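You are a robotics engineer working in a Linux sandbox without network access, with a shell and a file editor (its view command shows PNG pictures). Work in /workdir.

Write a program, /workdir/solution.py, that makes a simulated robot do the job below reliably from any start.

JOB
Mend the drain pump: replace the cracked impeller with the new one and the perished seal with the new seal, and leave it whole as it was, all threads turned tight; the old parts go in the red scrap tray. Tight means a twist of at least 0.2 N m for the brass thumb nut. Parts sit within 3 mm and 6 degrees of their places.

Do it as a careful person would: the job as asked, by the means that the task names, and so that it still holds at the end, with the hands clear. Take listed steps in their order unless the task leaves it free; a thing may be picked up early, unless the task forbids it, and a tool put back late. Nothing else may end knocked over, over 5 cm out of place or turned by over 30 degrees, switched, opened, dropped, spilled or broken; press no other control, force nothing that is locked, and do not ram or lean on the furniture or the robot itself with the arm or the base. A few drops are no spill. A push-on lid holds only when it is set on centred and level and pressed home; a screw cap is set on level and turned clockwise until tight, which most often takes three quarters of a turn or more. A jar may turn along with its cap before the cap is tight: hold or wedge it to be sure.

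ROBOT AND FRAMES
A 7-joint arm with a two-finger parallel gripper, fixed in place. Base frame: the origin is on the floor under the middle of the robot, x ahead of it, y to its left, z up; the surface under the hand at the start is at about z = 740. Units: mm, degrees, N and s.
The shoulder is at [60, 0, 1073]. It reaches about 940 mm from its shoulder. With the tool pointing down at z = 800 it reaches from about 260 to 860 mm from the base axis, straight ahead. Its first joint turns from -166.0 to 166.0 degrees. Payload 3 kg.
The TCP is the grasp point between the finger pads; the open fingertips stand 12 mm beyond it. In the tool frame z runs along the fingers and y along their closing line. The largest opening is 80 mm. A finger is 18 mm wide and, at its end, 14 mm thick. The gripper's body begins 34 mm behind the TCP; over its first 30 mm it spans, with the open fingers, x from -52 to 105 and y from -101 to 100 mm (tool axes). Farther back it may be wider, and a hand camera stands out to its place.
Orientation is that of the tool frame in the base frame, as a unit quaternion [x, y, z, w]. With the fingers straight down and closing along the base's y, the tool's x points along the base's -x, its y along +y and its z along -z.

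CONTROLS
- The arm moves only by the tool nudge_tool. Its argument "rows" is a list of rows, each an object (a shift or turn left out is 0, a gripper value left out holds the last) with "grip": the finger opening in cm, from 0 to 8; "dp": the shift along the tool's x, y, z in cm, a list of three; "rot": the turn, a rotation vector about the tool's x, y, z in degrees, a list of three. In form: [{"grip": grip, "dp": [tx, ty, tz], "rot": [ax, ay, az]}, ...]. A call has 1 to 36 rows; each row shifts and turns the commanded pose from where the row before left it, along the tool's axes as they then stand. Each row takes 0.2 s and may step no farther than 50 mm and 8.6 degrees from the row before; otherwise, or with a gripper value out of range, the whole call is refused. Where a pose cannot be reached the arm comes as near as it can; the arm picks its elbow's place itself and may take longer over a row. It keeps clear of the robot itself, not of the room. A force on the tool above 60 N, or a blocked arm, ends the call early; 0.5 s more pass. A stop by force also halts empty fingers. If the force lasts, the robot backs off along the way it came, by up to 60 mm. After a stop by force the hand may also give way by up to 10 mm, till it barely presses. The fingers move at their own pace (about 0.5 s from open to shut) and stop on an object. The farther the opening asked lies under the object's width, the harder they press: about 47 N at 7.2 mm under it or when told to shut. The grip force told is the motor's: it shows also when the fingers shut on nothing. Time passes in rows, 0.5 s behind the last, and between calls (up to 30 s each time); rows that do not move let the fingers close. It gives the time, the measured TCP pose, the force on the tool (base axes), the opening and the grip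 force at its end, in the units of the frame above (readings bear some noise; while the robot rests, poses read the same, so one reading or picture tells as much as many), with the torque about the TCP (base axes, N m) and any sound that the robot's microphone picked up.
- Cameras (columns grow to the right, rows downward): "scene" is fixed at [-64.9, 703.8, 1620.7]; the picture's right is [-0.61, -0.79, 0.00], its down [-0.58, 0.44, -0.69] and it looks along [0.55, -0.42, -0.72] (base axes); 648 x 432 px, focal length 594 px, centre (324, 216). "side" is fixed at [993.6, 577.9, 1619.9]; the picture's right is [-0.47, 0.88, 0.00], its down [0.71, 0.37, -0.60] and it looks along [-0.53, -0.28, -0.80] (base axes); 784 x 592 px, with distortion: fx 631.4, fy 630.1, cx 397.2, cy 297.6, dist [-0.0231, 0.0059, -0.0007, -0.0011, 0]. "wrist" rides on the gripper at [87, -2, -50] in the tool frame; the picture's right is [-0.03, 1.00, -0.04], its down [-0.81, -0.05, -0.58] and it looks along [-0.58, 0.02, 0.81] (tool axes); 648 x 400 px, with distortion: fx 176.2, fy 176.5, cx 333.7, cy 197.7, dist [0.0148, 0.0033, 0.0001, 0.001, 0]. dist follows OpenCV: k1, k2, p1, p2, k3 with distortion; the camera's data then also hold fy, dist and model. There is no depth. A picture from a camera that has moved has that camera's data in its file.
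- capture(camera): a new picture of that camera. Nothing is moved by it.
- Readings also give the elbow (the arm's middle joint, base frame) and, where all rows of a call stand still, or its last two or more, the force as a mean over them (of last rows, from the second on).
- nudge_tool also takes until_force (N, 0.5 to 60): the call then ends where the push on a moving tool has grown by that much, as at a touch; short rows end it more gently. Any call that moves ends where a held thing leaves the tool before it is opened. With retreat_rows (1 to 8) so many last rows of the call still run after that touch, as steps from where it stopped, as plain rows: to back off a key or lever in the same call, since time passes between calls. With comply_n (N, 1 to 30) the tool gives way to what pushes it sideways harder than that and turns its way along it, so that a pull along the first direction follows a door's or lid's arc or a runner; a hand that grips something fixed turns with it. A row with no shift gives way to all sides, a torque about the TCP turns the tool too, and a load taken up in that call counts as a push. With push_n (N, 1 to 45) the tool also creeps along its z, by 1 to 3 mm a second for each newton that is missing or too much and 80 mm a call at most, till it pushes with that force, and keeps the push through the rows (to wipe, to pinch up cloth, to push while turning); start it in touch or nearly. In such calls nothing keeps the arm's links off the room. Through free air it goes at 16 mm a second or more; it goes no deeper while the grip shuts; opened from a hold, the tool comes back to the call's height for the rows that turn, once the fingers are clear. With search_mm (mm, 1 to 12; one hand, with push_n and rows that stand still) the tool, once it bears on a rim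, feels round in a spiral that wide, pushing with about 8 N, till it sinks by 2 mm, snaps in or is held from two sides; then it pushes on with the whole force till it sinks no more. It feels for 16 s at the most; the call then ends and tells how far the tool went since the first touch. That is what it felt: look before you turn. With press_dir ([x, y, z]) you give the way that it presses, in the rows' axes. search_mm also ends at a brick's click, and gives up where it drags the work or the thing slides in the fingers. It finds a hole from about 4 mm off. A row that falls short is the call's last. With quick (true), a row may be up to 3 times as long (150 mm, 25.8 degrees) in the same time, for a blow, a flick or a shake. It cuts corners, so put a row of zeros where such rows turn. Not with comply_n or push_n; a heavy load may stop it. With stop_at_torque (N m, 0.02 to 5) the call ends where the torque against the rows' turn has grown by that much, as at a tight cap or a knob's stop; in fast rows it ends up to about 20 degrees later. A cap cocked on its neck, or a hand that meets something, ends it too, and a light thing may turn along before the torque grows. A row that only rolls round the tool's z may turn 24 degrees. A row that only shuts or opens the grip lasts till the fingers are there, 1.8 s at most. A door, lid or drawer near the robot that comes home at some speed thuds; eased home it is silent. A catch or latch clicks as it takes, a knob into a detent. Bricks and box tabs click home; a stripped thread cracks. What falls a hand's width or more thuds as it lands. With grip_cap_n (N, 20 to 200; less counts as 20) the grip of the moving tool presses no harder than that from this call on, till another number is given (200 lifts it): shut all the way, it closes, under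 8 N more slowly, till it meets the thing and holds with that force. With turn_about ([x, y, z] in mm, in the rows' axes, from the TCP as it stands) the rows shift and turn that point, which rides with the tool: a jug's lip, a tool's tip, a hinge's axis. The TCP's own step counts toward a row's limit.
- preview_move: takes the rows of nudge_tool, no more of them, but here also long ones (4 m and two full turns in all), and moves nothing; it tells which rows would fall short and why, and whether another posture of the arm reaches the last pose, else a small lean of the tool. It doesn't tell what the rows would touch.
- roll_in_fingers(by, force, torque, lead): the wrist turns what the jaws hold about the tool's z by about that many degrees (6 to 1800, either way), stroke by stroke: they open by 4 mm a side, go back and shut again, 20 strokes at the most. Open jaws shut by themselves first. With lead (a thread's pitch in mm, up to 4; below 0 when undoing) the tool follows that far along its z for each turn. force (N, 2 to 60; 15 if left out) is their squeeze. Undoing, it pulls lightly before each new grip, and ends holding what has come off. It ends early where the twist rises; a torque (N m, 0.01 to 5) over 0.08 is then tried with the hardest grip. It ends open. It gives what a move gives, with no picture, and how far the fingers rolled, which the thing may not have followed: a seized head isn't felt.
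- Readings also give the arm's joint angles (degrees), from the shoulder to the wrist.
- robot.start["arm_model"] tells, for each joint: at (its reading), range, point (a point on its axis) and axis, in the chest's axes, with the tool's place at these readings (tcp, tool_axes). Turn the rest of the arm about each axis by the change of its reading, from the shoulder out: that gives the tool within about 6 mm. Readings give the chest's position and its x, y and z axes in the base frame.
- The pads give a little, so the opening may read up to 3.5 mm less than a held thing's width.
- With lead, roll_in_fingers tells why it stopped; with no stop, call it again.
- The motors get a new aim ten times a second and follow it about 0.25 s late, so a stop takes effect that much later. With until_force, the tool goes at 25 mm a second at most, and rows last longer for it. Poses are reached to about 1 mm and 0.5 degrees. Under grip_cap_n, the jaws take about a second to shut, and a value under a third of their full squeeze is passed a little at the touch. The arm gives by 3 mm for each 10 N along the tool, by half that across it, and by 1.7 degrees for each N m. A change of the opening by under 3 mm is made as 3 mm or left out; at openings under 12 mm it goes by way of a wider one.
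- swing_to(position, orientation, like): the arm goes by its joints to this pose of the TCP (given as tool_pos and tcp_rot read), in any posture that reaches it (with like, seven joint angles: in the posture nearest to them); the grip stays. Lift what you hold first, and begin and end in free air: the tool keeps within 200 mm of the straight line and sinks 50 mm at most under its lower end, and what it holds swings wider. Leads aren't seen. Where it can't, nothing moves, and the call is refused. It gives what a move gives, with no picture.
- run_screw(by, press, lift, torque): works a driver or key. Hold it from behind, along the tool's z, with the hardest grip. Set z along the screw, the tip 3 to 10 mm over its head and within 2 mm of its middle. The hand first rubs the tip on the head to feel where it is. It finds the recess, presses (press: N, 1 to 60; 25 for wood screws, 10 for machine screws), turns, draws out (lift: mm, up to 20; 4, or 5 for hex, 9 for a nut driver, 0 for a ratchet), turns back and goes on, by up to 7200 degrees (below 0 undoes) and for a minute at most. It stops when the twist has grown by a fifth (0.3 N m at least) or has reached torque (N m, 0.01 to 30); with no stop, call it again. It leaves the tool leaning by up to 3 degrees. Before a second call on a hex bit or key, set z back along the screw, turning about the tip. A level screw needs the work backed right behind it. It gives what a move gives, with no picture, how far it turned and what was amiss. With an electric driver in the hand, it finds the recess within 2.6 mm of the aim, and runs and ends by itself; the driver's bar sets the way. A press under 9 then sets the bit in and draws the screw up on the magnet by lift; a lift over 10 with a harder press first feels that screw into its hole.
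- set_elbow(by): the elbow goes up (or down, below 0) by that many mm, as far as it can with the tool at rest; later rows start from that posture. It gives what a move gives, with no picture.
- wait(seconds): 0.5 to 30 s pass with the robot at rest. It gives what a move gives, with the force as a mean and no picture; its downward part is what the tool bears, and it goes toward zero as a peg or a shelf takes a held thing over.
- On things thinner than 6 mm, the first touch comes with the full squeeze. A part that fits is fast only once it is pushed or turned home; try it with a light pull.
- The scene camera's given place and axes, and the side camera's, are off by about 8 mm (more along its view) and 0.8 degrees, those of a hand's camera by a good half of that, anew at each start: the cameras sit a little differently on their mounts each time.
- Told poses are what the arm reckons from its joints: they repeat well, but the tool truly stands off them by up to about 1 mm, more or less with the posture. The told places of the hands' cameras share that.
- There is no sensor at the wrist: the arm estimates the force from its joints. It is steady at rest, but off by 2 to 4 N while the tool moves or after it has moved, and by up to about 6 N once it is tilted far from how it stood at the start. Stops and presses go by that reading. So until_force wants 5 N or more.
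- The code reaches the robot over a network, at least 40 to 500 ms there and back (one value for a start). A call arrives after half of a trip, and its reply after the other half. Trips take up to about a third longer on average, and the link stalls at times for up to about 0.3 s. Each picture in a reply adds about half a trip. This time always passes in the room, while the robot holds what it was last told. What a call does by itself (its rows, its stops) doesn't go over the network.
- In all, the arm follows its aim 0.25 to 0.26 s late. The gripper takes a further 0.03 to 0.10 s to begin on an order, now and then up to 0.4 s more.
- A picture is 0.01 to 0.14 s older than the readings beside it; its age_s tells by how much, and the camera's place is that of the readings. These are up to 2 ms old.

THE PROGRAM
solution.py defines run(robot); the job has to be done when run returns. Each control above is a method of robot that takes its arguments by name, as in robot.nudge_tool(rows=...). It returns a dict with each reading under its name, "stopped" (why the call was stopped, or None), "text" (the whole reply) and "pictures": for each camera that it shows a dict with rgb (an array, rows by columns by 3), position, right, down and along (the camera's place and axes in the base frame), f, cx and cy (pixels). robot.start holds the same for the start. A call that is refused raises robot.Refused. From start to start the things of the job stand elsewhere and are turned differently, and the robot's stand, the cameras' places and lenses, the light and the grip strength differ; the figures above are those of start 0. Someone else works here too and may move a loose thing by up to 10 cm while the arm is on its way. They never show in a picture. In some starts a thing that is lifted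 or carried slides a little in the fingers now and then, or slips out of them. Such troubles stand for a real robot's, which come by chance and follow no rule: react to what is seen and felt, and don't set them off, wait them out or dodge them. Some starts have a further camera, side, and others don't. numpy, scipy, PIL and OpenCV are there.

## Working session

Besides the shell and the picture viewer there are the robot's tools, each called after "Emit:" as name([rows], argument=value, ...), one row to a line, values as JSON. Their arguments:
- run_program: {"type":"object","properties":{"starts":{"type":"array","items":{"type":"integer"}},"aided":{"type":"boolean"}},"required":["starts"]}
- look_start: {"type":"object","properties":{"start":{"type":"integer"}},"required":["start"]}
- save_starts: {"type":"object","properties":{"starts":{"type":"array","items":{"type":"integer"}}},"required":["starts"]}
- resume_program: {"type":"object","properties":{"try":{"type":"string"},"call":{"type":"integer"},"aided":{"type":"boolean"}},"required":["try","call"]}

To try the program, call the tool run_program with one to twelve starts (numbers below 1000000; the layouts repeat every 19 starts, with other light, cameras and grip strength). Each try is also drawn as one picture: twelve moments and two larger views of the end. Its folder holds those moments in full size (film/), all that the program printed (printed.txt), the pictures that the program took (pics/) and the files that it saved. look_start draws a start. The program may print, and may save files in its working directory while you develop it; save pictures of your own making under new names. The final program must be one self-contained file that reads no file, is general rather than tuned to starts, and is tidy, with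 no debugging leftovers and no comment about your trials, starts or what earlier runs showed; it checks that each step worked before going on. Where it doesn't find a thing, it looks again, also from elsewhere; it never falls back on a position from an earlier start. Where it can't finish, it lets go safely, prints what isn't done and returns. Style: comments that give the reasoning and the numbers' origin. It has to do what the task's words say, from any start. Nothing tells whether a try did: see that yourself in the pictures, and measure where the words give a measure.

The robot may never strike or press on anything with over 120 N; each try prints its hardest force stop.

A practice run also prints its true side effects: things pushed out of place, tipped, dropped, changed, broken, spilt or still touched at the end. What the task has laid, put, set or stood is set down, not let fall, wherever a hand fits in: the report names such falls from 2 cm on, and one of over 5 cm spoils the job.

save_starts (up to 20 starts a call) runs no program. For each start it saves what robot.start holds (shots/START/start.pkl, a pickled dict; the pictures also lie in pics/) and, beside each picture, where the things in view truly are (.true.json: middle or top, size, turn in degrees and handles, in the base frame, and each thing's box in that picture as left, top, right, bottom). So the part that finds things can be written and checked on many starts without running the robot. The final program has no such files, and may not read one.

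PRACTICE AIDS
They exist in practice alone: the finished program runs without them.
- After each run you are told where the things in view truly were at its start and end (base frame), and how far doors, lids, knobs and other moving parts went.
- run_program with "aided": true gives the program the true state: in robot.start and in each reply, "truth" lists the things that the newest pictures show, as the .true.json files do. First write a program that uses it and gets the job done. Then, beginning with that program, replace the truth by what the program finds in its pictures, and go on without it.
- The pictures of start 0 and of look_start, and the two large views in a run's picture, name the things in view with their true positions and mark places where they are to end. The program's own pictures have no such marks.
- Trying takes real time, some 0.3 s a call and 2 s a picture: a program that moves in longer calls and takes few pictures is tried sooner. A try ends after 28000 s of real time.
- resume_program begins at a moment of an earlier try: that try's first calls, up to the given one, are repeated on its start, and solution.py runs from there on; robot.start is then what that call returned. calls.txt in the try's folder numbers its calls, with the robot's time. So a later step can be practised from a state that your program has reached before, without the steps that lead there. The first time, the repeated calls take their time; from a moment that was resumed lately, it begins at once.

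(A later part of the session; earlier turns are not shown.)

```bash
cd /workdir && ls && cat dev/mk.sh && wc -l src/*.py && cat src/70_job.py
```

```text
bak
dev
pics
runs
shots
solution.py
src
start0
tmp
#!/bin/bash
# dev build (with logger) by default; "final" builds the clean file
cd /workdir; if [ "$1" = final ]; then cat src/*.py > solution.py; else cat src/*.py dev/logger.py "$@" > solution.py; fi; python3 -c "import solution" && wc -l solution.py
   68 src/00_head.py
  135 src/10_arm.py
  112 src/20_view.py
  291 src/30_fit.py
   96 src/35_parts.py
  141 src/50_map.py
  486 src/60_hand.py
  517 src/70_job.py
 1846 total


# ---------------------------------------------------------------------------------------------
# The job
# ---------------------------------------------------------------------------------------------

class Mender(Worker):

    # --- taking stock

    def lookouts(self):
        """Places to look at from above: round where the scene camera looks, then farther afield."""
        scene = self.robot.start["pictures"]["scene"]
        eye, along = np.array(scene["position"]), np.array(scene["along"])
        middle = np.clip(bearing(eye + along * (TABLE_GUESS - eye[2]) / along[2]), -45, 45)
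        side = 1 if bearing(self.arm.tcp) > middle else -1
        for reach, way in ((550, 25), (550, 0), (550, -25), (400, -12), (400, 18), (600, 45),
                           (740, 25), (740, 0), (740, -25), (600, -45)):
            yield at(SHOULDER, 0) + reach * heading(middle + side * way)

    def take_stock(self):
        lookouts = self.lookouts()
        views = [self.look_from_above(next(lookouts)) for _ in range(3)]

        def look_for(name, find):
            while (found := find()) is None:
                place = next(lookouts, None)
                if place is None:
                    raise Failed(f"the {name} can't be found")
                views.append(self.look_from_above(place))
            return found

        views.append(self.look_from_above(look_for("pump", lambda: self.find_pump(views))))
        self.pump = look_for("pump", lambda: self.find_pump(views))
        self.measure_pump(views)
        self.name_parts(self.pump[SIZE])

        def around(step):
            return Plan([view.tcp for view in views], 350, step)

        def tray(views, share=0.8):
            return find_tray(views, around(3), self.table, share)

        views.append(self.look_from_above(look_for("tray", lambda: tray(views, 0.6)).middle))
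        self.tray = look_for("tray", lambda: tray(views[-1:]) or tray(views))
        seal, impeller = self.new_seal, self.new_impeller
        seal.pose = look_for(seal.name, lambda: self.find_part(seal, views, around(2), self.table + RAIL_TOP))
        views.append(self.look_from_above(seal.pose))
        self.board = find_board(views, seal.pose[:3], self.table)
        self.map_bench(views)
        impeller.pose = look_for(impeller.name, lambda: self.find_part(impeller, views, around(2), self.table + 2))
        views.append(self.look_from_above(impeller.pose))
        self.map_bench(views)

    def measure_pump(self, views):
        """Finds the pump's pose and size, and with them the camera's true mount.

        Rolling the hand over the pump swings the mount's error round, which tells it from the pump's
        place. No roll does that for the height, so the spout's top is touched.
        """
        arm, doubt, way = self.arm, np.array([10, 10, 10, 5, 0, 0, 0.04]), bearing(self.pump)
        self.pump = PUMP.fit(views, self.pump, doubt, slide=10, calibrate=True)
        self.travel(self.on_pump(0, SPOUT_TOP) + 110 * UP - 25 * heading(way), way)
        views = views + [self.look()]
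        self.pump = PUMP.fit(views, self.pump, doubt, slide=12, calibrate=True)
        for twist in (-60, 50, 160):
            self.glide(self.on_pump(0, SPOUT_TOP) + 35 * UP, way + twist, step=20)
            views.append(self.look())
        self.pump = PUMP.fit(views, self.pump, doubt, slide=16, calibrate=True)
        top = self.on_pump(0, SPOUT_TOP) + TIP * UP
        arm.jaws(16)                    # both fingertips over the spout's wall
        self.glide(top + 10 * UP, way)
        if not self.feel_down(top[2] - 10, expected=top[2] + 1):
            raise Failed("the pump isn't where it was seen")
        self.mount[2] -= arm.tcp[2] - top[2]
        self.pump[2] += arm.tcp[2] - top[2]
        for view in views:
            view.clear = view.clear_of_hand()
        for _ in range(2):              # the foot's height hangs on the size, and the size on the height
            self.pump = PUMP.fit(views, self.pump, doubt * (1, 1, 0, 1, 1, 1, 1), calibrate=True)
            self.table = self.pump[2] = arm.tcp[2] - TIP - SPOUT_TOP * self.pump[SIZE]

    def name_parts(self, size):
        # The fingers widen upwards and the spout stands close by, so a nut is held high up.
        self.nuts = [Part("thumb nut", NUT, size, 14.5, 17, 27.8, 9.5, NUT_SEAT, stud) for stud in (-STUD, STUD)]
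        self.cover = Part("cover", COVER, size, 69, 40, 32, 22, COVER_SEAT)
        self.old_impeller, self.new_impeller = (Part(name, IMPELLER, size, 21, 35, 13, 14.5, IMPELLER_SEAT)
                                                for name in ("cracked impeller", "new impeller"))
        # Pinched across, the old seal would jam on its lip: it is taken by its wall, above the 3 mm lip.
        self.old_seal = Part("perished seal", SEAL, size, 29, SEAL_HEIGHT, 4.5, 3.4, SHOULDER_TOP, side=26.4)
        self.new_seal = Part("new seal", BLUE_SEAL, size, 29, SEAL_HEIGHT, 58, 9.0, SHOULDER_TOP)
        self.scraps = [self.old_impeller, self.old_seal]
        self.parts = [*self.nuts, self.cover, *self.scraps, self.new_impeller, self.new_seal]

    # --- over the pump

    def hover(self, part, height, yaw):
        """Brings the hand to where it would hold the part's foot at that height over its seat, and looks."""
        self.travel(self.on_pump(part.stud, height) + part.grip * UP, yaw)
        self.check_hold()
        return self.follow_pump()

    def proud(self, part):
        """Feels with the fingertips how much higher the part's top stands than when it is seated."""
        arm = self.arm
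        top = self.seat_of(part)[:3] + (part.height + part.mark + TIP) * UP
        self.glide(top + (12 if part.pose is None else 30) * UP, step=15)       # one that fell may stand high
        if arm.wound_up:                # heights only compare in like postures
            self.travel(arm.aim, arm.yaw)
        arm.jaws((2 * part.radius if part.ring else part.width) - 17)       # each tip, 14 mm thick, over its rim
        self.feel_down(top[2] - 6, expected=top[2] + 0.5)
        height = arm.tcp[2] - top[2]
        self.rise(6)
        return height

    def wring(self, z, force):
        """Works the held impeller along its shaft to that height, twisting it to and fro.

        The fit may hold harder than the pump weighs; friction spent on the twist lets a light pull
        or push do. The arm is a spring of about 2 N/mm that also bends sideways under load,
        which would cock the impeller, so each stroke gives way to the side.
        """
        arm, rest, yaw = self.arm, self.arm.force, self.arm.yaw
        way, heights = np.sign(z - arm.tcp[2]), []
        for stroke in range(30):
            load = arm.force - rest
            shift = at(np.clip(0.15 * load, -1, 1), np.clip((way * force + load[2]) / 2.5, -5, 5))
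            arm.send(arm.rows_to(arm.aim + shift) + arm.rows_rolling(arm.yaw - yaw + 35 * (-1) ** stroke), free=False)
            heights.append(way * arm.tcp[2])
            if heights[-1] > way * z or (stroke > 4 and heights[-1] < heights[-3] + 0.3):
                break
        arm.send(arm.rows_rolling(arm.yaw - yaw) + arm.rows_to(arm.tcp, step=5), free=False)

    def lift_off(self, part, height, aside):
        """Tries to draw a part, which stands that high over its seat, straight up."""
        arm, pose, yaw = self.arm, self.seat_of(part), self.arm.yaw
        pose[2] += part.mark + height
        grip = part.grip_place(pose, yaw) + aside * heading(yaw + 90)
        arm.jaws(part.open)
        self.settle(at(grip, pose[2] + part.height + TIP + 5), tool_axes(pose, yaw))
        self.feel_down(grip[2])
        if arm.tcp[2] < grip[2] + 1.5 and self.take_hold(part, pose):
            if part.shape is IMPELLER:
                self.wring(grip[2] - height + SHAFT_TOP - IMPELLER_SEAT + 4, 9)
            # Under a harder pull the pump, which weighs 20 to 25 N, would come along.
            stop = arm.send(arm.rows_to_height(grip[2] - height + 33, 4), until_force=14)
            self.check_hold()
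            if not stop or "left the tool" in stop:
                return
            self.rise(-5, step=3)
            self.held, part.pose = None, pose
        arm.jaws(part.open)

    def take_off(self, part, aside):
        """Tries to take a part off its seat, and tells whether it was felt there at all."""
        seat = self.seat_of(part)
        grip = seat[:3] + part.grip * UP
        if part.shape is NUT:
            yaw = self.stroke(grip)[0]
        elif part.shape is IMPELLER:
            yaw = self.best_yaw(grip, spare=35)
        else:
            yaw = self.best_yaw(grip, self.grip_line(part, seat))
        self.hover(part, part.seat + 40, yaw)
        height = self.proud(part)
        if not -2.5 < height < (SHAFT_TOP - IMPELLER_SEAT if part.shape is IMPELLER else THREAD) + 3:
            part.pose = seat
            return False
        if part.pose is None and not part.mark and height < 4:
            part.mark, height = height, 0.0
        if part.shape is NUT:
            self.undo_nut(part, height)
        else:
            self.lift_off(part, height, aside)
        return True

    def is_home(self, part):
        """Whether a loose part lies where it belongs: scrap in the tray, or the new seal on the lip."""
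        if part in self.scraps:
            return part.pose[2] < self.table + TRAY_RIM and inside(self.tray, *part.pose[:2], 3 - part.radius)
        return part.soft and np.linalg.norm((part.pose - self.seat_of(part))[:3]) < 5

    def gather(self, part):
        """Picks up a part that was just spotted, or else gets it to stand so that the next try can."""
        pose = part.pose
        if self.is_on_base(pose) and part.shape is not COVER:
            return self.draw_out(part)
        self.pick_up(part)
        if not self.held:               # next time from another side, and with its neighbours out of the way
            part.yaw = bearing(pose) + (self.arm.yaw - bearing(pose) + 70) % 180
            for other in self.lying(part):
                if apart(other.pose, pose) < other.radius + part.open / 2 + 20 and not other.ring:
                    self.bring(other, self.scrap if other in self.scraps else self.park)
        elif part not in self.scraps and not part.soft:
            # Taken off the pump's top, or at full stretch with the hand leaning, it may sit askew in the fingers.
            if pose[2] > self.table + 50 or self.arm.lean.any():
                self.park()
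            elif is_tumbled(pose):
                self.stand_up(axes_of(pose)[:, 2])

    def fetch(self, part):
        """Gets the part in hand, from its seat or from wherever it lies, unless it has fallen where it belongs."""
        for aside in (0, -0.8, 0.8, 0, -1.4, 0, 0, 0):  # a finger has but 1 mm of play inside the old seal
            over_seat = part.pose is None or apart(part.pose, self.seat_of(part)) < 3
            if part.soft or not (over_seat and self.take_off(part, aside * part.ring)):
                self.seek(part)
                if self.is_home(part):
                    return
                self.gather(part)
            if self.held:
                return
        raise Failed(f"the {part.name} can't be taken")

    def bring(self, part, put):
        """Fetches the part and puts it in place with `put`; after a slip it begins again."""
        for _ in range(6):
            try:
                self.fetch(part)
                return put()
            except Lost as trouble:
                print(f"Trying again, as {trouble}.")
        raise Failed(f"the {part.name} can't be put in place")

    def line_up(self, entry, yaw):
        """Holds the part over its seat, its foot just above the height `entry`; gives the TCP's height when seated."""
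        arm, part = self.arm, self.held
        view = self.hover(part, entry + 14, yaw)
        pose, (seen, likeness) = self.held_pose(), self.see_held(view)
        # The cover's holes show it to 0.3 mm. Smaller parts show less exactly than the grip placed them,
        # most of all along the line of sight, so the picture only counts if they have plainly slid.
        shift, sight = seen[:3] - pose[:3], pose[:3] - view.pose()[0]
        aside = np.linalg.norm(np.cross(shift, sight)) / np.linalg.norm(sight)
        if likeness > 0.2 and (part.shape is COVER or aside > 2 or np.linalg.norm(shift) > 6):
            pose = seen
        seat = self.seat_of(part)
        twist = turn(wrap(seat[YAW] - pose[YAW], 180) * UP * (part.shape is COVER))
        target = seat[:3] + twist @ (arm.tcp - pose[:3])
        self.settle(target + ((entry - part.seat) * seat[SIZE] + 6) * UP, twist @ arm.axes,
                    0.25 if part.shape is IMPELLER else 0.45)
        return target[2]

    def slip_on(self, entry, yaw, rest, push, slack=0.0):
        """Lowers the held part onto its shaft or studs until it is within `rest` of its seat.

        If it bears on their ends it feels for the hole; having been felt to sink in, it may stand higher by `slack`.
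        """
        arm, part = self.arm, self.held
        for search in (3, 5):
            seated = self.line_up(entry, yaw)
            self.feel_down(seated - 4, expected=seated + rest, force=5)
            limit, before = seated + rest, np.inf
            while limit < arm.tcp[2] < before - 1.5:
                before = arm.tcp[2]
                arm.send([{}] * 5, free=False, push_n=push, search_mm=search)
                arm.take_aim()
                self.check_hold()
                self.feel_down(seated - 4, expected=seated + rest + slack, force=5)
                limit = seated + rest + slack * (arm.tcp[2] < before - 1.5)
            if arm.tcp[2] <= limit:
                return seated
            self.rise(30, step=5)
        self.park()                     # stood on the table and taken anew, it sits straight in the fingers again
        raise Lost(f"the {part.name} wouldn't go on")

    # --- the nuts

    def stroke(self, place):
        """The widest range of yaws, a quarter turn at least, in which the hand swings clear of everything."""
        yaws = bearing(place) + np.arange(TWIST[0], TWIST[1] + 1, 6)
        gaps = self.bench.clearances(place, yaws)
        runs, _ = ndimage.label(gaps >= min(8, ndimage.minimum_filter1d(gaps, 16, mode="constant", cval=-1e3).max()))
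        longest = yaws[runs == 1 + np.bincount(runs)[1:].argmax()]
        return longest[0], longest[-1]

    def follow_stud(self):
        """Jaws that hold a nut on its stud draw the arm aside, which shows along their line where the stud truly is."""
        if self.held:
            line = heading(self.arm.yaw + 90)
            self.pump[:3] += 0.6 * line * (line @ (self.arm.tcp - self.seat_of(self.held)[:3]))

    def regrip(self, nut, raised, yaw):
        """Opens, swings round to that yaw high enough to pass the spout, and grips the nut on its stud."""
        self.follow_stud()
        arm, pose, self.held = self.arm, self.seat_of(nut), None
        pose[2] += raised
        grip = pose[:3] + nut.grip * UP
        self.move(lambda: [jaw_row(nut.width + 7)] + arm.rows_to(grip + 12 * UP) + arm.rows_rolling(arm.yaw - yaw)
                  + arm.rows_to(grip, tool_axes(grip, yaw), 6))
        if not self.take_hold(nut, pose):
            arm.jaws(nut.open)
            nut.pose = pose
            raise Lost("the thumb nut isn't on its stud")
        self.follow_stud()

    def undo_nut(self, nut, turns):
        """Unscrews a nut that is already undone by so many turns, and lifts it off."""
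        arm = self.arm
        first, last = self.stroke(self.seat_of(nut)[:3] + nut.grip * UP)
        while turns < 2 * THREAD:
            self.regrip(nut, min(turns, THREAD), first)
            # A tight nut is eased loose: under a jerk the pads would skip over its knurls.
            rows = arm.rows_rolling(-8, step=2) + arm.rows_rolling(-32, step=4) if turns < 0.5 else []
            arm.send(rows + arm.rows_rolling(arm.yaw - last, (last - first) / 360 * UP) + [{}], free=False)
            turns += (arm.yaw - first) / 360
            if turns > THREAD - 1:
                # A light pull: the arm gives while the thread holds, and follows once the nut is free.
                before = arm.tcp[2]
                arm.send(arm.rows_to_height(before + 3.5) + [{}], free=False)
                if arm.tcp[2] > before + 2 and not arm.send(arm.rows_to_height(before + 21, 4.5), until_force=9):
                    return self.check_hold()
                self.check_hold()
        raise Failed("a thumb nut won't come off")

    def do_up_nut(self):
        arm, nut = self.arm, self.held
        first, last = self.stroke(self.seat_of(nut)[:3] + nut.grip * UP)
        self.slip_on(STUD_TOP, np.clip(arm.yaw, first, last), (THREAD + STUD_TOP - NUT_SEAT) / 2, 5)
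        raised, stop = THREAD * self.pump[SIZE], None
        while raised > -THREAD:
            self.regrip(nut, max(raised, 0), last)
            # The 0.2 N m wanted, and 0.15 that a reading may be off; less once the pads must be slipping.
            torque = 0.35 if raised > -2 else 0.25
            # A twist felt in a fast stroke only counts if the nut also bears it slowly, with a fresh grip.
            if stop and arm.send(arm.rows_rolling(48, step=4), free=False, stop_at_torque=torque):
                break
            angle = arm.yaw - first
            rows = arm.rows_rolling(angle, -np.clip(raised, 0, angle / 360) * UP) + [{}]
            stop = arm.send(rows, free=False, stop_at_torque=torque)
            raised -= max(last - arm.yaw, 60) / 360
        self.let_go()
        if self.proud(nut) > 2:
            raise Lost("the thumb nut has jammed short of the cover")
        self.rise(25)
        if raised <= -THREAD:
            self.unsure.append("the fingers slipped on a thumb nut before it was felt to be tight")

    # --- the steps

    def open_pump(self):
        for nut, left in zip(self.nuts, (NUT.shifted(STUD, NUT_SEAT), Shape())):
            self.bring(nut, self.park)
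            self.pump_shape = BODY + COVER.shifted(0, COVER_SEAT) + left
        self.bring(self.cover, self.park)
        self.pump_shape = BODY

    def check_tray(self):
        """The tray is loose, so it is looked at again before and after anything is taken there."""
        views, middle = [], at(self.tray.middle, 0)
        for shift in (0, 120, -120):
            views.append(self.look_from_above(middle + shift * heading(bearing(middle) + 90)))
            tray = find_tray(views, Plan([middle], 280, 3), self.table)
            if tray:
                self.tray = tray
                return
        raise Failed("the tray can't be found")

    def scrap(self):
        """The impeller goes into the tray's nearest corner and the seal beside it, where the hand must lean least."""
        tray, part, middle = self.tray, self.held, at(self.tray.middle, self.table + TRAY_FLOOR)
        if not part:
            return
        corner = at(self.old_impeller.pose if part.ring else SHOULDER, 0) - middle
        along, across = (way * np.sign(way @ corner) for way in (heading(tray.yaw), heading(tray.yaw + 90)))
        if part.ring:                   # the seal and the finger outside it share the length that is left
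            yaw = self.best_yaw(middle + part.grip * UP, tray.yaw + 90)
            place = middle - 25 * along - 10 * heading(yaw + 90) + (tray.width / 2 - 46) * across
        else:
            place = middle + (tray.length / 2 - 37) * along + (tray.width / 2 - 39) * across
            yaw = self.best_yaw(place + part.grip * UP, bearing(place))
        self.set_down(place, yaw)
        self.arm.jaws(70)
        if self.spot(part, part.pose, [self.look()]) is None:
            raise Lost(f"the {part.name} doesn't show in the tray")

    def scrap_old_parts(self):
        """The seal comes out while the shaft is bare, as a finger has to go inside it."""
        self.check_tray()
        for part in self.scraps:
            try:
                for _ in range(3):
                    self.bring(part, self.scrap)
                    self.check_tray()
                    if self.is_home(part):
                        break
                else:
                    raise Failed(f"the {part.name} doesn't show in the tray")
            except Failed as trouble:
                if part.pose is None or apart(part.pose, self.pump) < 60:
                    raise
                self.unsure.append(str(trouble))        # once off the pump, it doesn't hinder the rest
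        self.new_impeller.mark, self.new_seal.mark = self.old_impeller.mark, self.old_seal.mark

    def grip_hub(self, height):
        """Takes hold of the new impeller again, which stands that high over its seat."""
        arm, impeller, pose = self.arm, self.new_impeller, self.seat_of(self.new_impeller)
        pose[2] += height
        arm.jaws(impeller.open)
        self.settle(at(pose, arm.aim[2] - 15), tool_axes(pose, arm.yaw))
        if self.feel_down(pose[2] + impeller.grip) or not self.take_hold(impeller, pose):
            impeller.pose = pose
            raise Lost("the new impeller isn't on its shaft")

    def set_vanes(self):
        """Makes up for the hub's slip in the pads. Down in the housing, only the vanes' tops catch the light."""
        turns, tops = np.arange(-30, 30), circle_round(12 * UP, (12, 14, 16, 18))[::6]
        for _ in range(3):
            view, pose = self.follow_pump(), self.seat_of(self.new_impeller)
            pixels = view.project(np.array([placed(tops @ turn(by * UP).T, pose) for by in turns]))
            off = turns[sample(view.tones, pixels)[..., 0].mean(1).argmax()]
            if abs(off) < 4:            # 6 degrees are allowed, and the picture tells it to 2
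                return
            self.grip_hub(0)
            self.arm.send(self.arm.rows_rolling(off, step=4) + [{}], free=False)
            self.let_go()
            self.rise(40)
        self.unsure.append("the new impeller's vanes may not stand as the old ones did")

    def fit_impeller(self):
        arm, impeller = self.arm, self.held
        # Its vanes are to stand as the old one's did.
        yaw = self.best_yaw(self.on_pump(0, STUD_TOP), self.pump[YAW] - impeller.in_hand[1], 35, IMPELLER.period)
        seated = self.slip_on(SHAFT_TOP, yaw, (SHAFT_TOP - IMPELLER_SEAT) * self.pump[SIZE] - 2, 12, slack=1)
        for push in (20, 28, 36):
            arm.send(arm.rows_to(arm.aim, tool_axes(arm.aim, yaw)) + [{}], free=False)
            self.wring(seated + 0.3, push)
            self.let_go()
            height = self.proud(impeller)
            self.rise(20)
            if abs(height) < 1:
                return self.set_vanes()
            self.follow_pump()
            self.grip_hub(height)
            seated = arm.tcp[2] - height - 1
        self.let_go()
        raise Failed("the new impeller won't go home")

    def fit_seal(self):
        """Lays the seal on the lip. It has 0.6 mm of play there, so the jaws nudge it to the middle until it drops."""
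        arm, seal = self.arm, self.new_seal
        yaw = self.best_yaw(self.on_pump(0, STUD_TOP), self.pump[YAW], 50)
        if self.held:
            self.line_up(STUD_TOP - 10, yaw)
        else:
            arm.jaws(seal.open + 4)
            self.hover(seal, STUD_TOP, yaw)
        z, off = self.seat_of(seal)[2] + seal.mark + TIP + 1.2, 0 * UP
        for _ in range(5):
            self.feel_down(z)
            arm.jaws(seal.open)
            self.held, seal.pose = None, self.seat_of(seal)
            if arm.tcp[2] > z + 3:
                raise Lost("the new seal lies askew")
            seen = []
            for twist in (-45, 45):     # the studs leave no room for fingers on their own line
                place = at(self.pump[:3] - 0.7 * off / max(np.linalg.norm(off), 1), z)
                self.glide(place, yaw + twist)
                self.settle(place, tool_axes(place, yaw + twist))
                arm.send([jaw_row(seal.width - 0.8), {}, jaw_row(seal.open)])
                view = self.follow_pump()
                pose = BLUE_SEAL.fit([view], self.seat_of(seal), (3, 3, 2, 0, 3, 3, 0), slide=6)
                seen.append((*(pose - self.pump)[:2], BLUE_SEAL.likeness([view], pose)))
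            off, likeness = at(np.mean(seen, 0), 0), np.mean(seen, 0)[2]
            self.rise(16)
            if likeness < 0.1:
                raise Lost("the new seal isn't on the pump")
            seal.pose = None
            if self.proud(seal) < 1.3 and np.linalg.norm(off) < 1.3:       # riding on the lip, it stands 3 mm high
                return self.rise(25)
            arm.jaws(seal.open + 4)
        raise Failed("the new seal won't seat")

    def close_pump(self):
        self.bring(self.cover, self.fit_cover)
        self.pump_shape = BODY + COVER.shifted(0, COVER_SEAT)
        for nut in self.nuts:
            self.bring(nut, self.do_up_nut)
            self.pump_shape += NUT.shifted(nut.stud, NUT_SEAT)

    def fit_cover(self):
        # The same way round as it came off, if the wrist gets there.
        first = bearing(self.pump) + TWIST[0]
        yaw = first + (self.pump[YAW] - self.cover.in_hand[1] - first) % 360
        self.slip_on(STUD_TOP, yaw if yaw < bearing(self.pump) + TWIST[1] else yaw - 180, 1.8, 8)
        self.let_go()
        self.rise(35)

    def stand_clear(self):
        """Puts down what is still held, unless it is fast on the pump, and lifts the hand."""
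        arm = self.arm
        if self.held and not arm.send(arm.rows_to_height(arm.aim[2] + 30, 4), until_force=9):
            with suppress(Failed):
                self.park()
        self.held = None
        arm.jaws(arm.opening + 6)
        self.glide(at(arm.aim, self.table + HIGH))


def run(robot):
    mender = Mender(robot)
    steps = [("finding the pump, the spares and the tray", mender.take_stock),
             ("taking off the nuts and the cover", mender.open_pump),
             ("scrapping the old impeller and seal", mender.scrap_old_parts),
             ("fitting the new impeller", lambda: mender.bring(mender.new_impeller, mender.fit_impeller)),
             ("fitting the new seal", lambda: mender.bring(mender.new_seal, mender.fit_seal)),
             ("refitting the cover and tightening the nuts", mender.close_pump)]
    try:
        while steps:
            steps[0][1]()
            del steps[0]
        print("; ".join(["The pump is put together with its new parts"] + mender.unsure) + ".")
    except (Failed, robot.Refused) as trouble:
        print(f"Stopped, as {trouble}. Not done: {'; '.join(name for name, _ in steps)}.")
        mender.arm.take_aim()
    try:
        mender.stand_clear()
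    except (Failed, robot.Refused) as trouble:
        print(f"The hand may not be clear, as {trouble}.")
```

```bash
cd /workdir && cat src/00_head.py src/10_arm.py && cat dev/x3.py
```

```text
"""Mend the drain pump: new impeller and seal in, the old ones into the scrap tray.

Lengths are in mm, angles in degrees, places in the base frame unless said otherwise.
"""
from collections import namedtuple
from contextlib import suppress

import cv2
import numpy as np
from scipy import ndimage
from scipy.spatial.transform import Rotation

UP = np.array([0.0, 0.0, 1.0])
SHOULDER = np.array([60.0, 0.0])
TABLE_GUESS = 740.0     # the task's figure; the pump's foot gives the true height
TIP = 12.0              # the fingertips stand this far beyond the TCP


def turn(vector):
    """The rotation matrix of a rotation vector."""
    return Rotation.from_rotvec(vector, degrees=True).as_matrix()


def turn_vector(matrix):
    return Rotation.from_matrix(matrix).as_rotvec(degrees=True)


def heading(angle):
    """The level unit vector at that angle from x."""
    return np.array([np.cos(np.radians(angle)), np.sin(np.radians(angle)), 0.0])


def angle_of(vector):
    return np.degrees(np.arctan2(vector[1], vector[0]))


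def bearing(place):
    """The direction of a place as seen from the shoulder."""
    return angle_of(np.asarray(place)[:2] - SHOULDER)


def wrap(angle, period=360.0):
    return (angle + period / 2) % period - period / 2


def at(place, z):
    return np.array([place[0], place[1], z], float)


def apart(a, b):
    """The level distance of two places."""
    return np.hypot(a[0] - b[0], a[1] - b[1])


def circle_round(place, radii):
    return np.array([place + radius * heading(angle) for radius in radii for angle in range(0, 360, 10)])


class Failed(Exception):
    """A step can't be done."""


class Blocked(Failed):
    """The hand can't get to a place."""


class Lost(Failed):
    """The part is no longer in the fingers."""


# ---------------------------------------------------------------------------------------------
# The arm
# ---------------------------------------------------------------------------------------------

def tool_axes(place, yaw, lean=0 * UP):
    """Fingers down, the hand camera looking towards `yaw`, the jaws closing across that.

    `lean` is a level vector: the way that the fingers point off the vertical, and by how many degrees.
    They lean out by as much more as it takes to reach the place. By the arm's model the wrist lies 207 mm
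    up the tool and 88 mm nearer the robot, and gets 719 mm from the shoulder (at z = 1073) at full stretch.
    """
    out = heading(bearing(place))
    while True:
        leaning = turn(np.cross(lean, UP))
        wrist = place[:3] + leaning @ (207 * UP - 88 * out)
        if lean @ out >= 40 or np.linalg.norm(wrist - at(SHOULDER, 1073)) < 712:
            return leaning @ turn(yaw * UP) @ np.diag([-1.0, 1.0, -1.0])
        lean = lean + 0.5 * out


def lean_of(axes):
    angle = np.degrees(np.arccos(min(-axes[2, 2], 1)))
    return heading(angle_of(axes[:, 2])) * angle * (angle > 1)


class Arm:
    """Moves the tool to poses in the base frame.

    Rows count from the commanded pose, which the robot doesn't tell. It is kept here as `aim`,
    and a Kalman filter mends it from the readings, since every stop leaves it a little unsure.
    """

    NOISE = np.diag([0.45 ** 2] * 3 + [0.17 ** 2] * 3)      # how far readings stray from the aim
    AFTER_STOP = np.diag([1.5 ** 2] * 3 + [1.0 ** 2] * 3)

    def __init__(self, robot):
        self.robot = robot
        self.read(robot.start if "tool_pos" in robot.start else robot.wait(seconds=0.5))
        self.take_aim()

    def read(self, reply):
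        self.reply = reply
        self.tcp = np.array(reply["tool_pos"], float)
        self.axes = Rotation.from_quat(reply["tcp_rot"]).as_matrix()
        self.opening, self.force = reply["width"], np.array(reply["contact_force"], float)

    def take_aim(self):
        self.aim, self.aim_axes, self.unsure = self.tcp, self.axes, self.AFTER_STOP
        self.last_aim = self.aim

    def mend_aim(self):
        lever = np.eye(6)
        lever[:3, 3:] = np.cross(np.radians(self.aim - self.last_aim), np.eye(3))
        unsure = lever @ self.unsure @ lever.T + 0.02 * self.NOISE
        gain = unsure @ np.linalg.inv(unsure + self.NOISE)
        change = gain @ np.r_[self.tcp - self.aim, turn_vector(self.axes @ self.aim_axes.T)]
        self.aim, self.aim_axes = self.aim + change[:3], turn(change[3:]) @ self.aim_axes
        self.last_aim, self.unsure = self.aim, unsure - gain @ unsure

    @property
    def lean(self):
        return lean_of(self.aim_axes)

    @property
    def yaw(self):
        """The yaw, counted on through the last joint's range, whose middle lies 45 degrees left of the bearing."""
        upright = turn(np.cross(UP, self.lean)) @ self.aim_axes
        middle = bearing(self.aim) + 45
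        return middle + wrap(angle_of(-upright[:, 0]) - middle)

    def row(self, place, rotation):
        """One row, rounded as the robot rounds it, so that the aim stays true."""
        shift, rotation = np.round((place - self.aim) @ self.aim_axes / 10, 2), np.round(rotation, 1)
        self.aim, self.aim_axes = self.aim + self.aim_axes @ shift * 10, self.aim_axes @ turn(rotation)
        return {"dp": shift.tolist(), "rot": rotation.tolist()}

    def rows_to(self, place, axes=None, step=40.0):
        start = self.aim
        rotation = np.zeros(3) if axes is None else turn_vector(self.aim_axes.T @ axes)
        count = int(max(np.ceil(np.linalg.norm(place - start) / step), np.ceil(np.linalg.norm(rotation) / 8.4), 1))
        return [self.row(start + (place - start) * (i + 1) / count, rotation / count) for i in range(count)]

    def rows_rolling(self, angle, shift=0 * UP, step=23.9):
        """Rows that roll the tool clockwise as seen from above. Shifting next to nothing, they may turn 24 degrees."""
        start, count = self.aim, int(max(np.ceil(abs(angle) / step), 1))
        turned = np.round(np.linspace(0, angle, count + 1), 1)
        return [self.row(start + shift * (i + 1) / count, (turned[i + 1] - turned[i]) * UP) for i in range(count)]

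    def rows_to_height(self, z, step=40.0):
        return self.rows_to(at(self.aim, z), step=step)

    def send(self, rows, free=True, **options):
        """Runs the rows and tells why they stopped, if they did. `free`: the tool touches nothing at their end."""
        for first in range(0, len(rows), 36):
            self.read(self.robot.nudge_tool(rows=rows[first:first + 36], **options))
            stop = self.reply["stopped"]
            if stop and "row's line" in stop:       # a touch; all guarded moves here are upright
                self.aim = at(self.aim, self.tcp[2])
                self.unsure = self.unsure + np.diag([0, 0, 1.0, 0, 0, 0])
            elif stop:
                self.take_aim()
            if stop:
                return stop
        off = np.linalg.norm(self.tcp - self.aim) * free
        if off > 5:                     # after rows that fall short, the robot counts from where it got to
            self.take_aim()
        elif free:
            self.mend_aim()
        return "it fell short" if off > 20 else None

    def raise_elbow(self):
        """Turns of the hand make the elbow creep sideways and down, until it would cramp the arm."""
        if abs((self.reply["elbow"] - at(SHOULDER, 0)) @ heading(bearing(self.tcp) + 90)) > 90:
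            self.read(self.robot.set_elbow(by=300))
            self.take_aim()

    @property
    def wound_up(self):
        """Where the upper arm stands upright, joints 1 and 3 can turn against each other until one is at its end."""
        return abs(self.reply["joint angles"][2]) > 90

    def unwind(self):
        """Turns joints 1 and 3 back. The upper arm must stand upright, so that the tool stays where it is."""
        like = [bearing(self.tcp), 0, 0, 110, 0, 70, 0]
        self.read(self.robot.swing_to(position=self.reply["tool_pos"], orientation=self.reply["tcp_rot"], like=like))
        self.take_aim()

    def jaws(self, opening):
        self.send([jaw_row(opening), {}], free=False)


def jaw_row(opening):
    return {"grip": round(float(np.clip(opening, 0, 80)) / 10, 2)}
def run(robot):
    _G.update(f=open('log.txt','w'),d=0,n=0,pic=0); robot=_Spy(robot)
    try:
        w=Mender(robot); _G['w']=w; arm=w.arm
        b=bearing(arm.tcp); first,last=b+TWIST[0],b+TWIST[1]
        w.glide(at(arm.tcp,920),last); D={}
        def tz(): return [arm.yaw-b,arm.reply['time'],*arm.reply['torque'],*arm.reply['contact_force']]
        for k,(step,n) in enumerate(((6,45),(-6,45),(6,45),(-6,45),(1,30),(0,12))):
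            D[k]=[]
            for i in range(n):
                arm.send(arm.rows_rolling(step)+[{}]*2,free=False); D[k].append(tz())
        D['jaw']=[]
        for i in range(12): arm.jaws(30+8*(i%2)); D['jaw'].append(tz())
        _pk.dump(D,open('tz.pkl','wb'))
        for th in (.25,.35,.5):
            for step in (23.9,4):
                o=[]
                for i in range(6):
                    w.glide(arm.aim,last)
                    s=arm.send(arm.rows_rolling(288 if step>5 else 140,step=step),free=False,stop_at_torque=th); o.append(round(last-arm.yaw) if s else '-')
                print(th,step,*o)
        print(arm.reply['text'][:600])
    except Exception: print(_tb.format_exc()[-300:])
```

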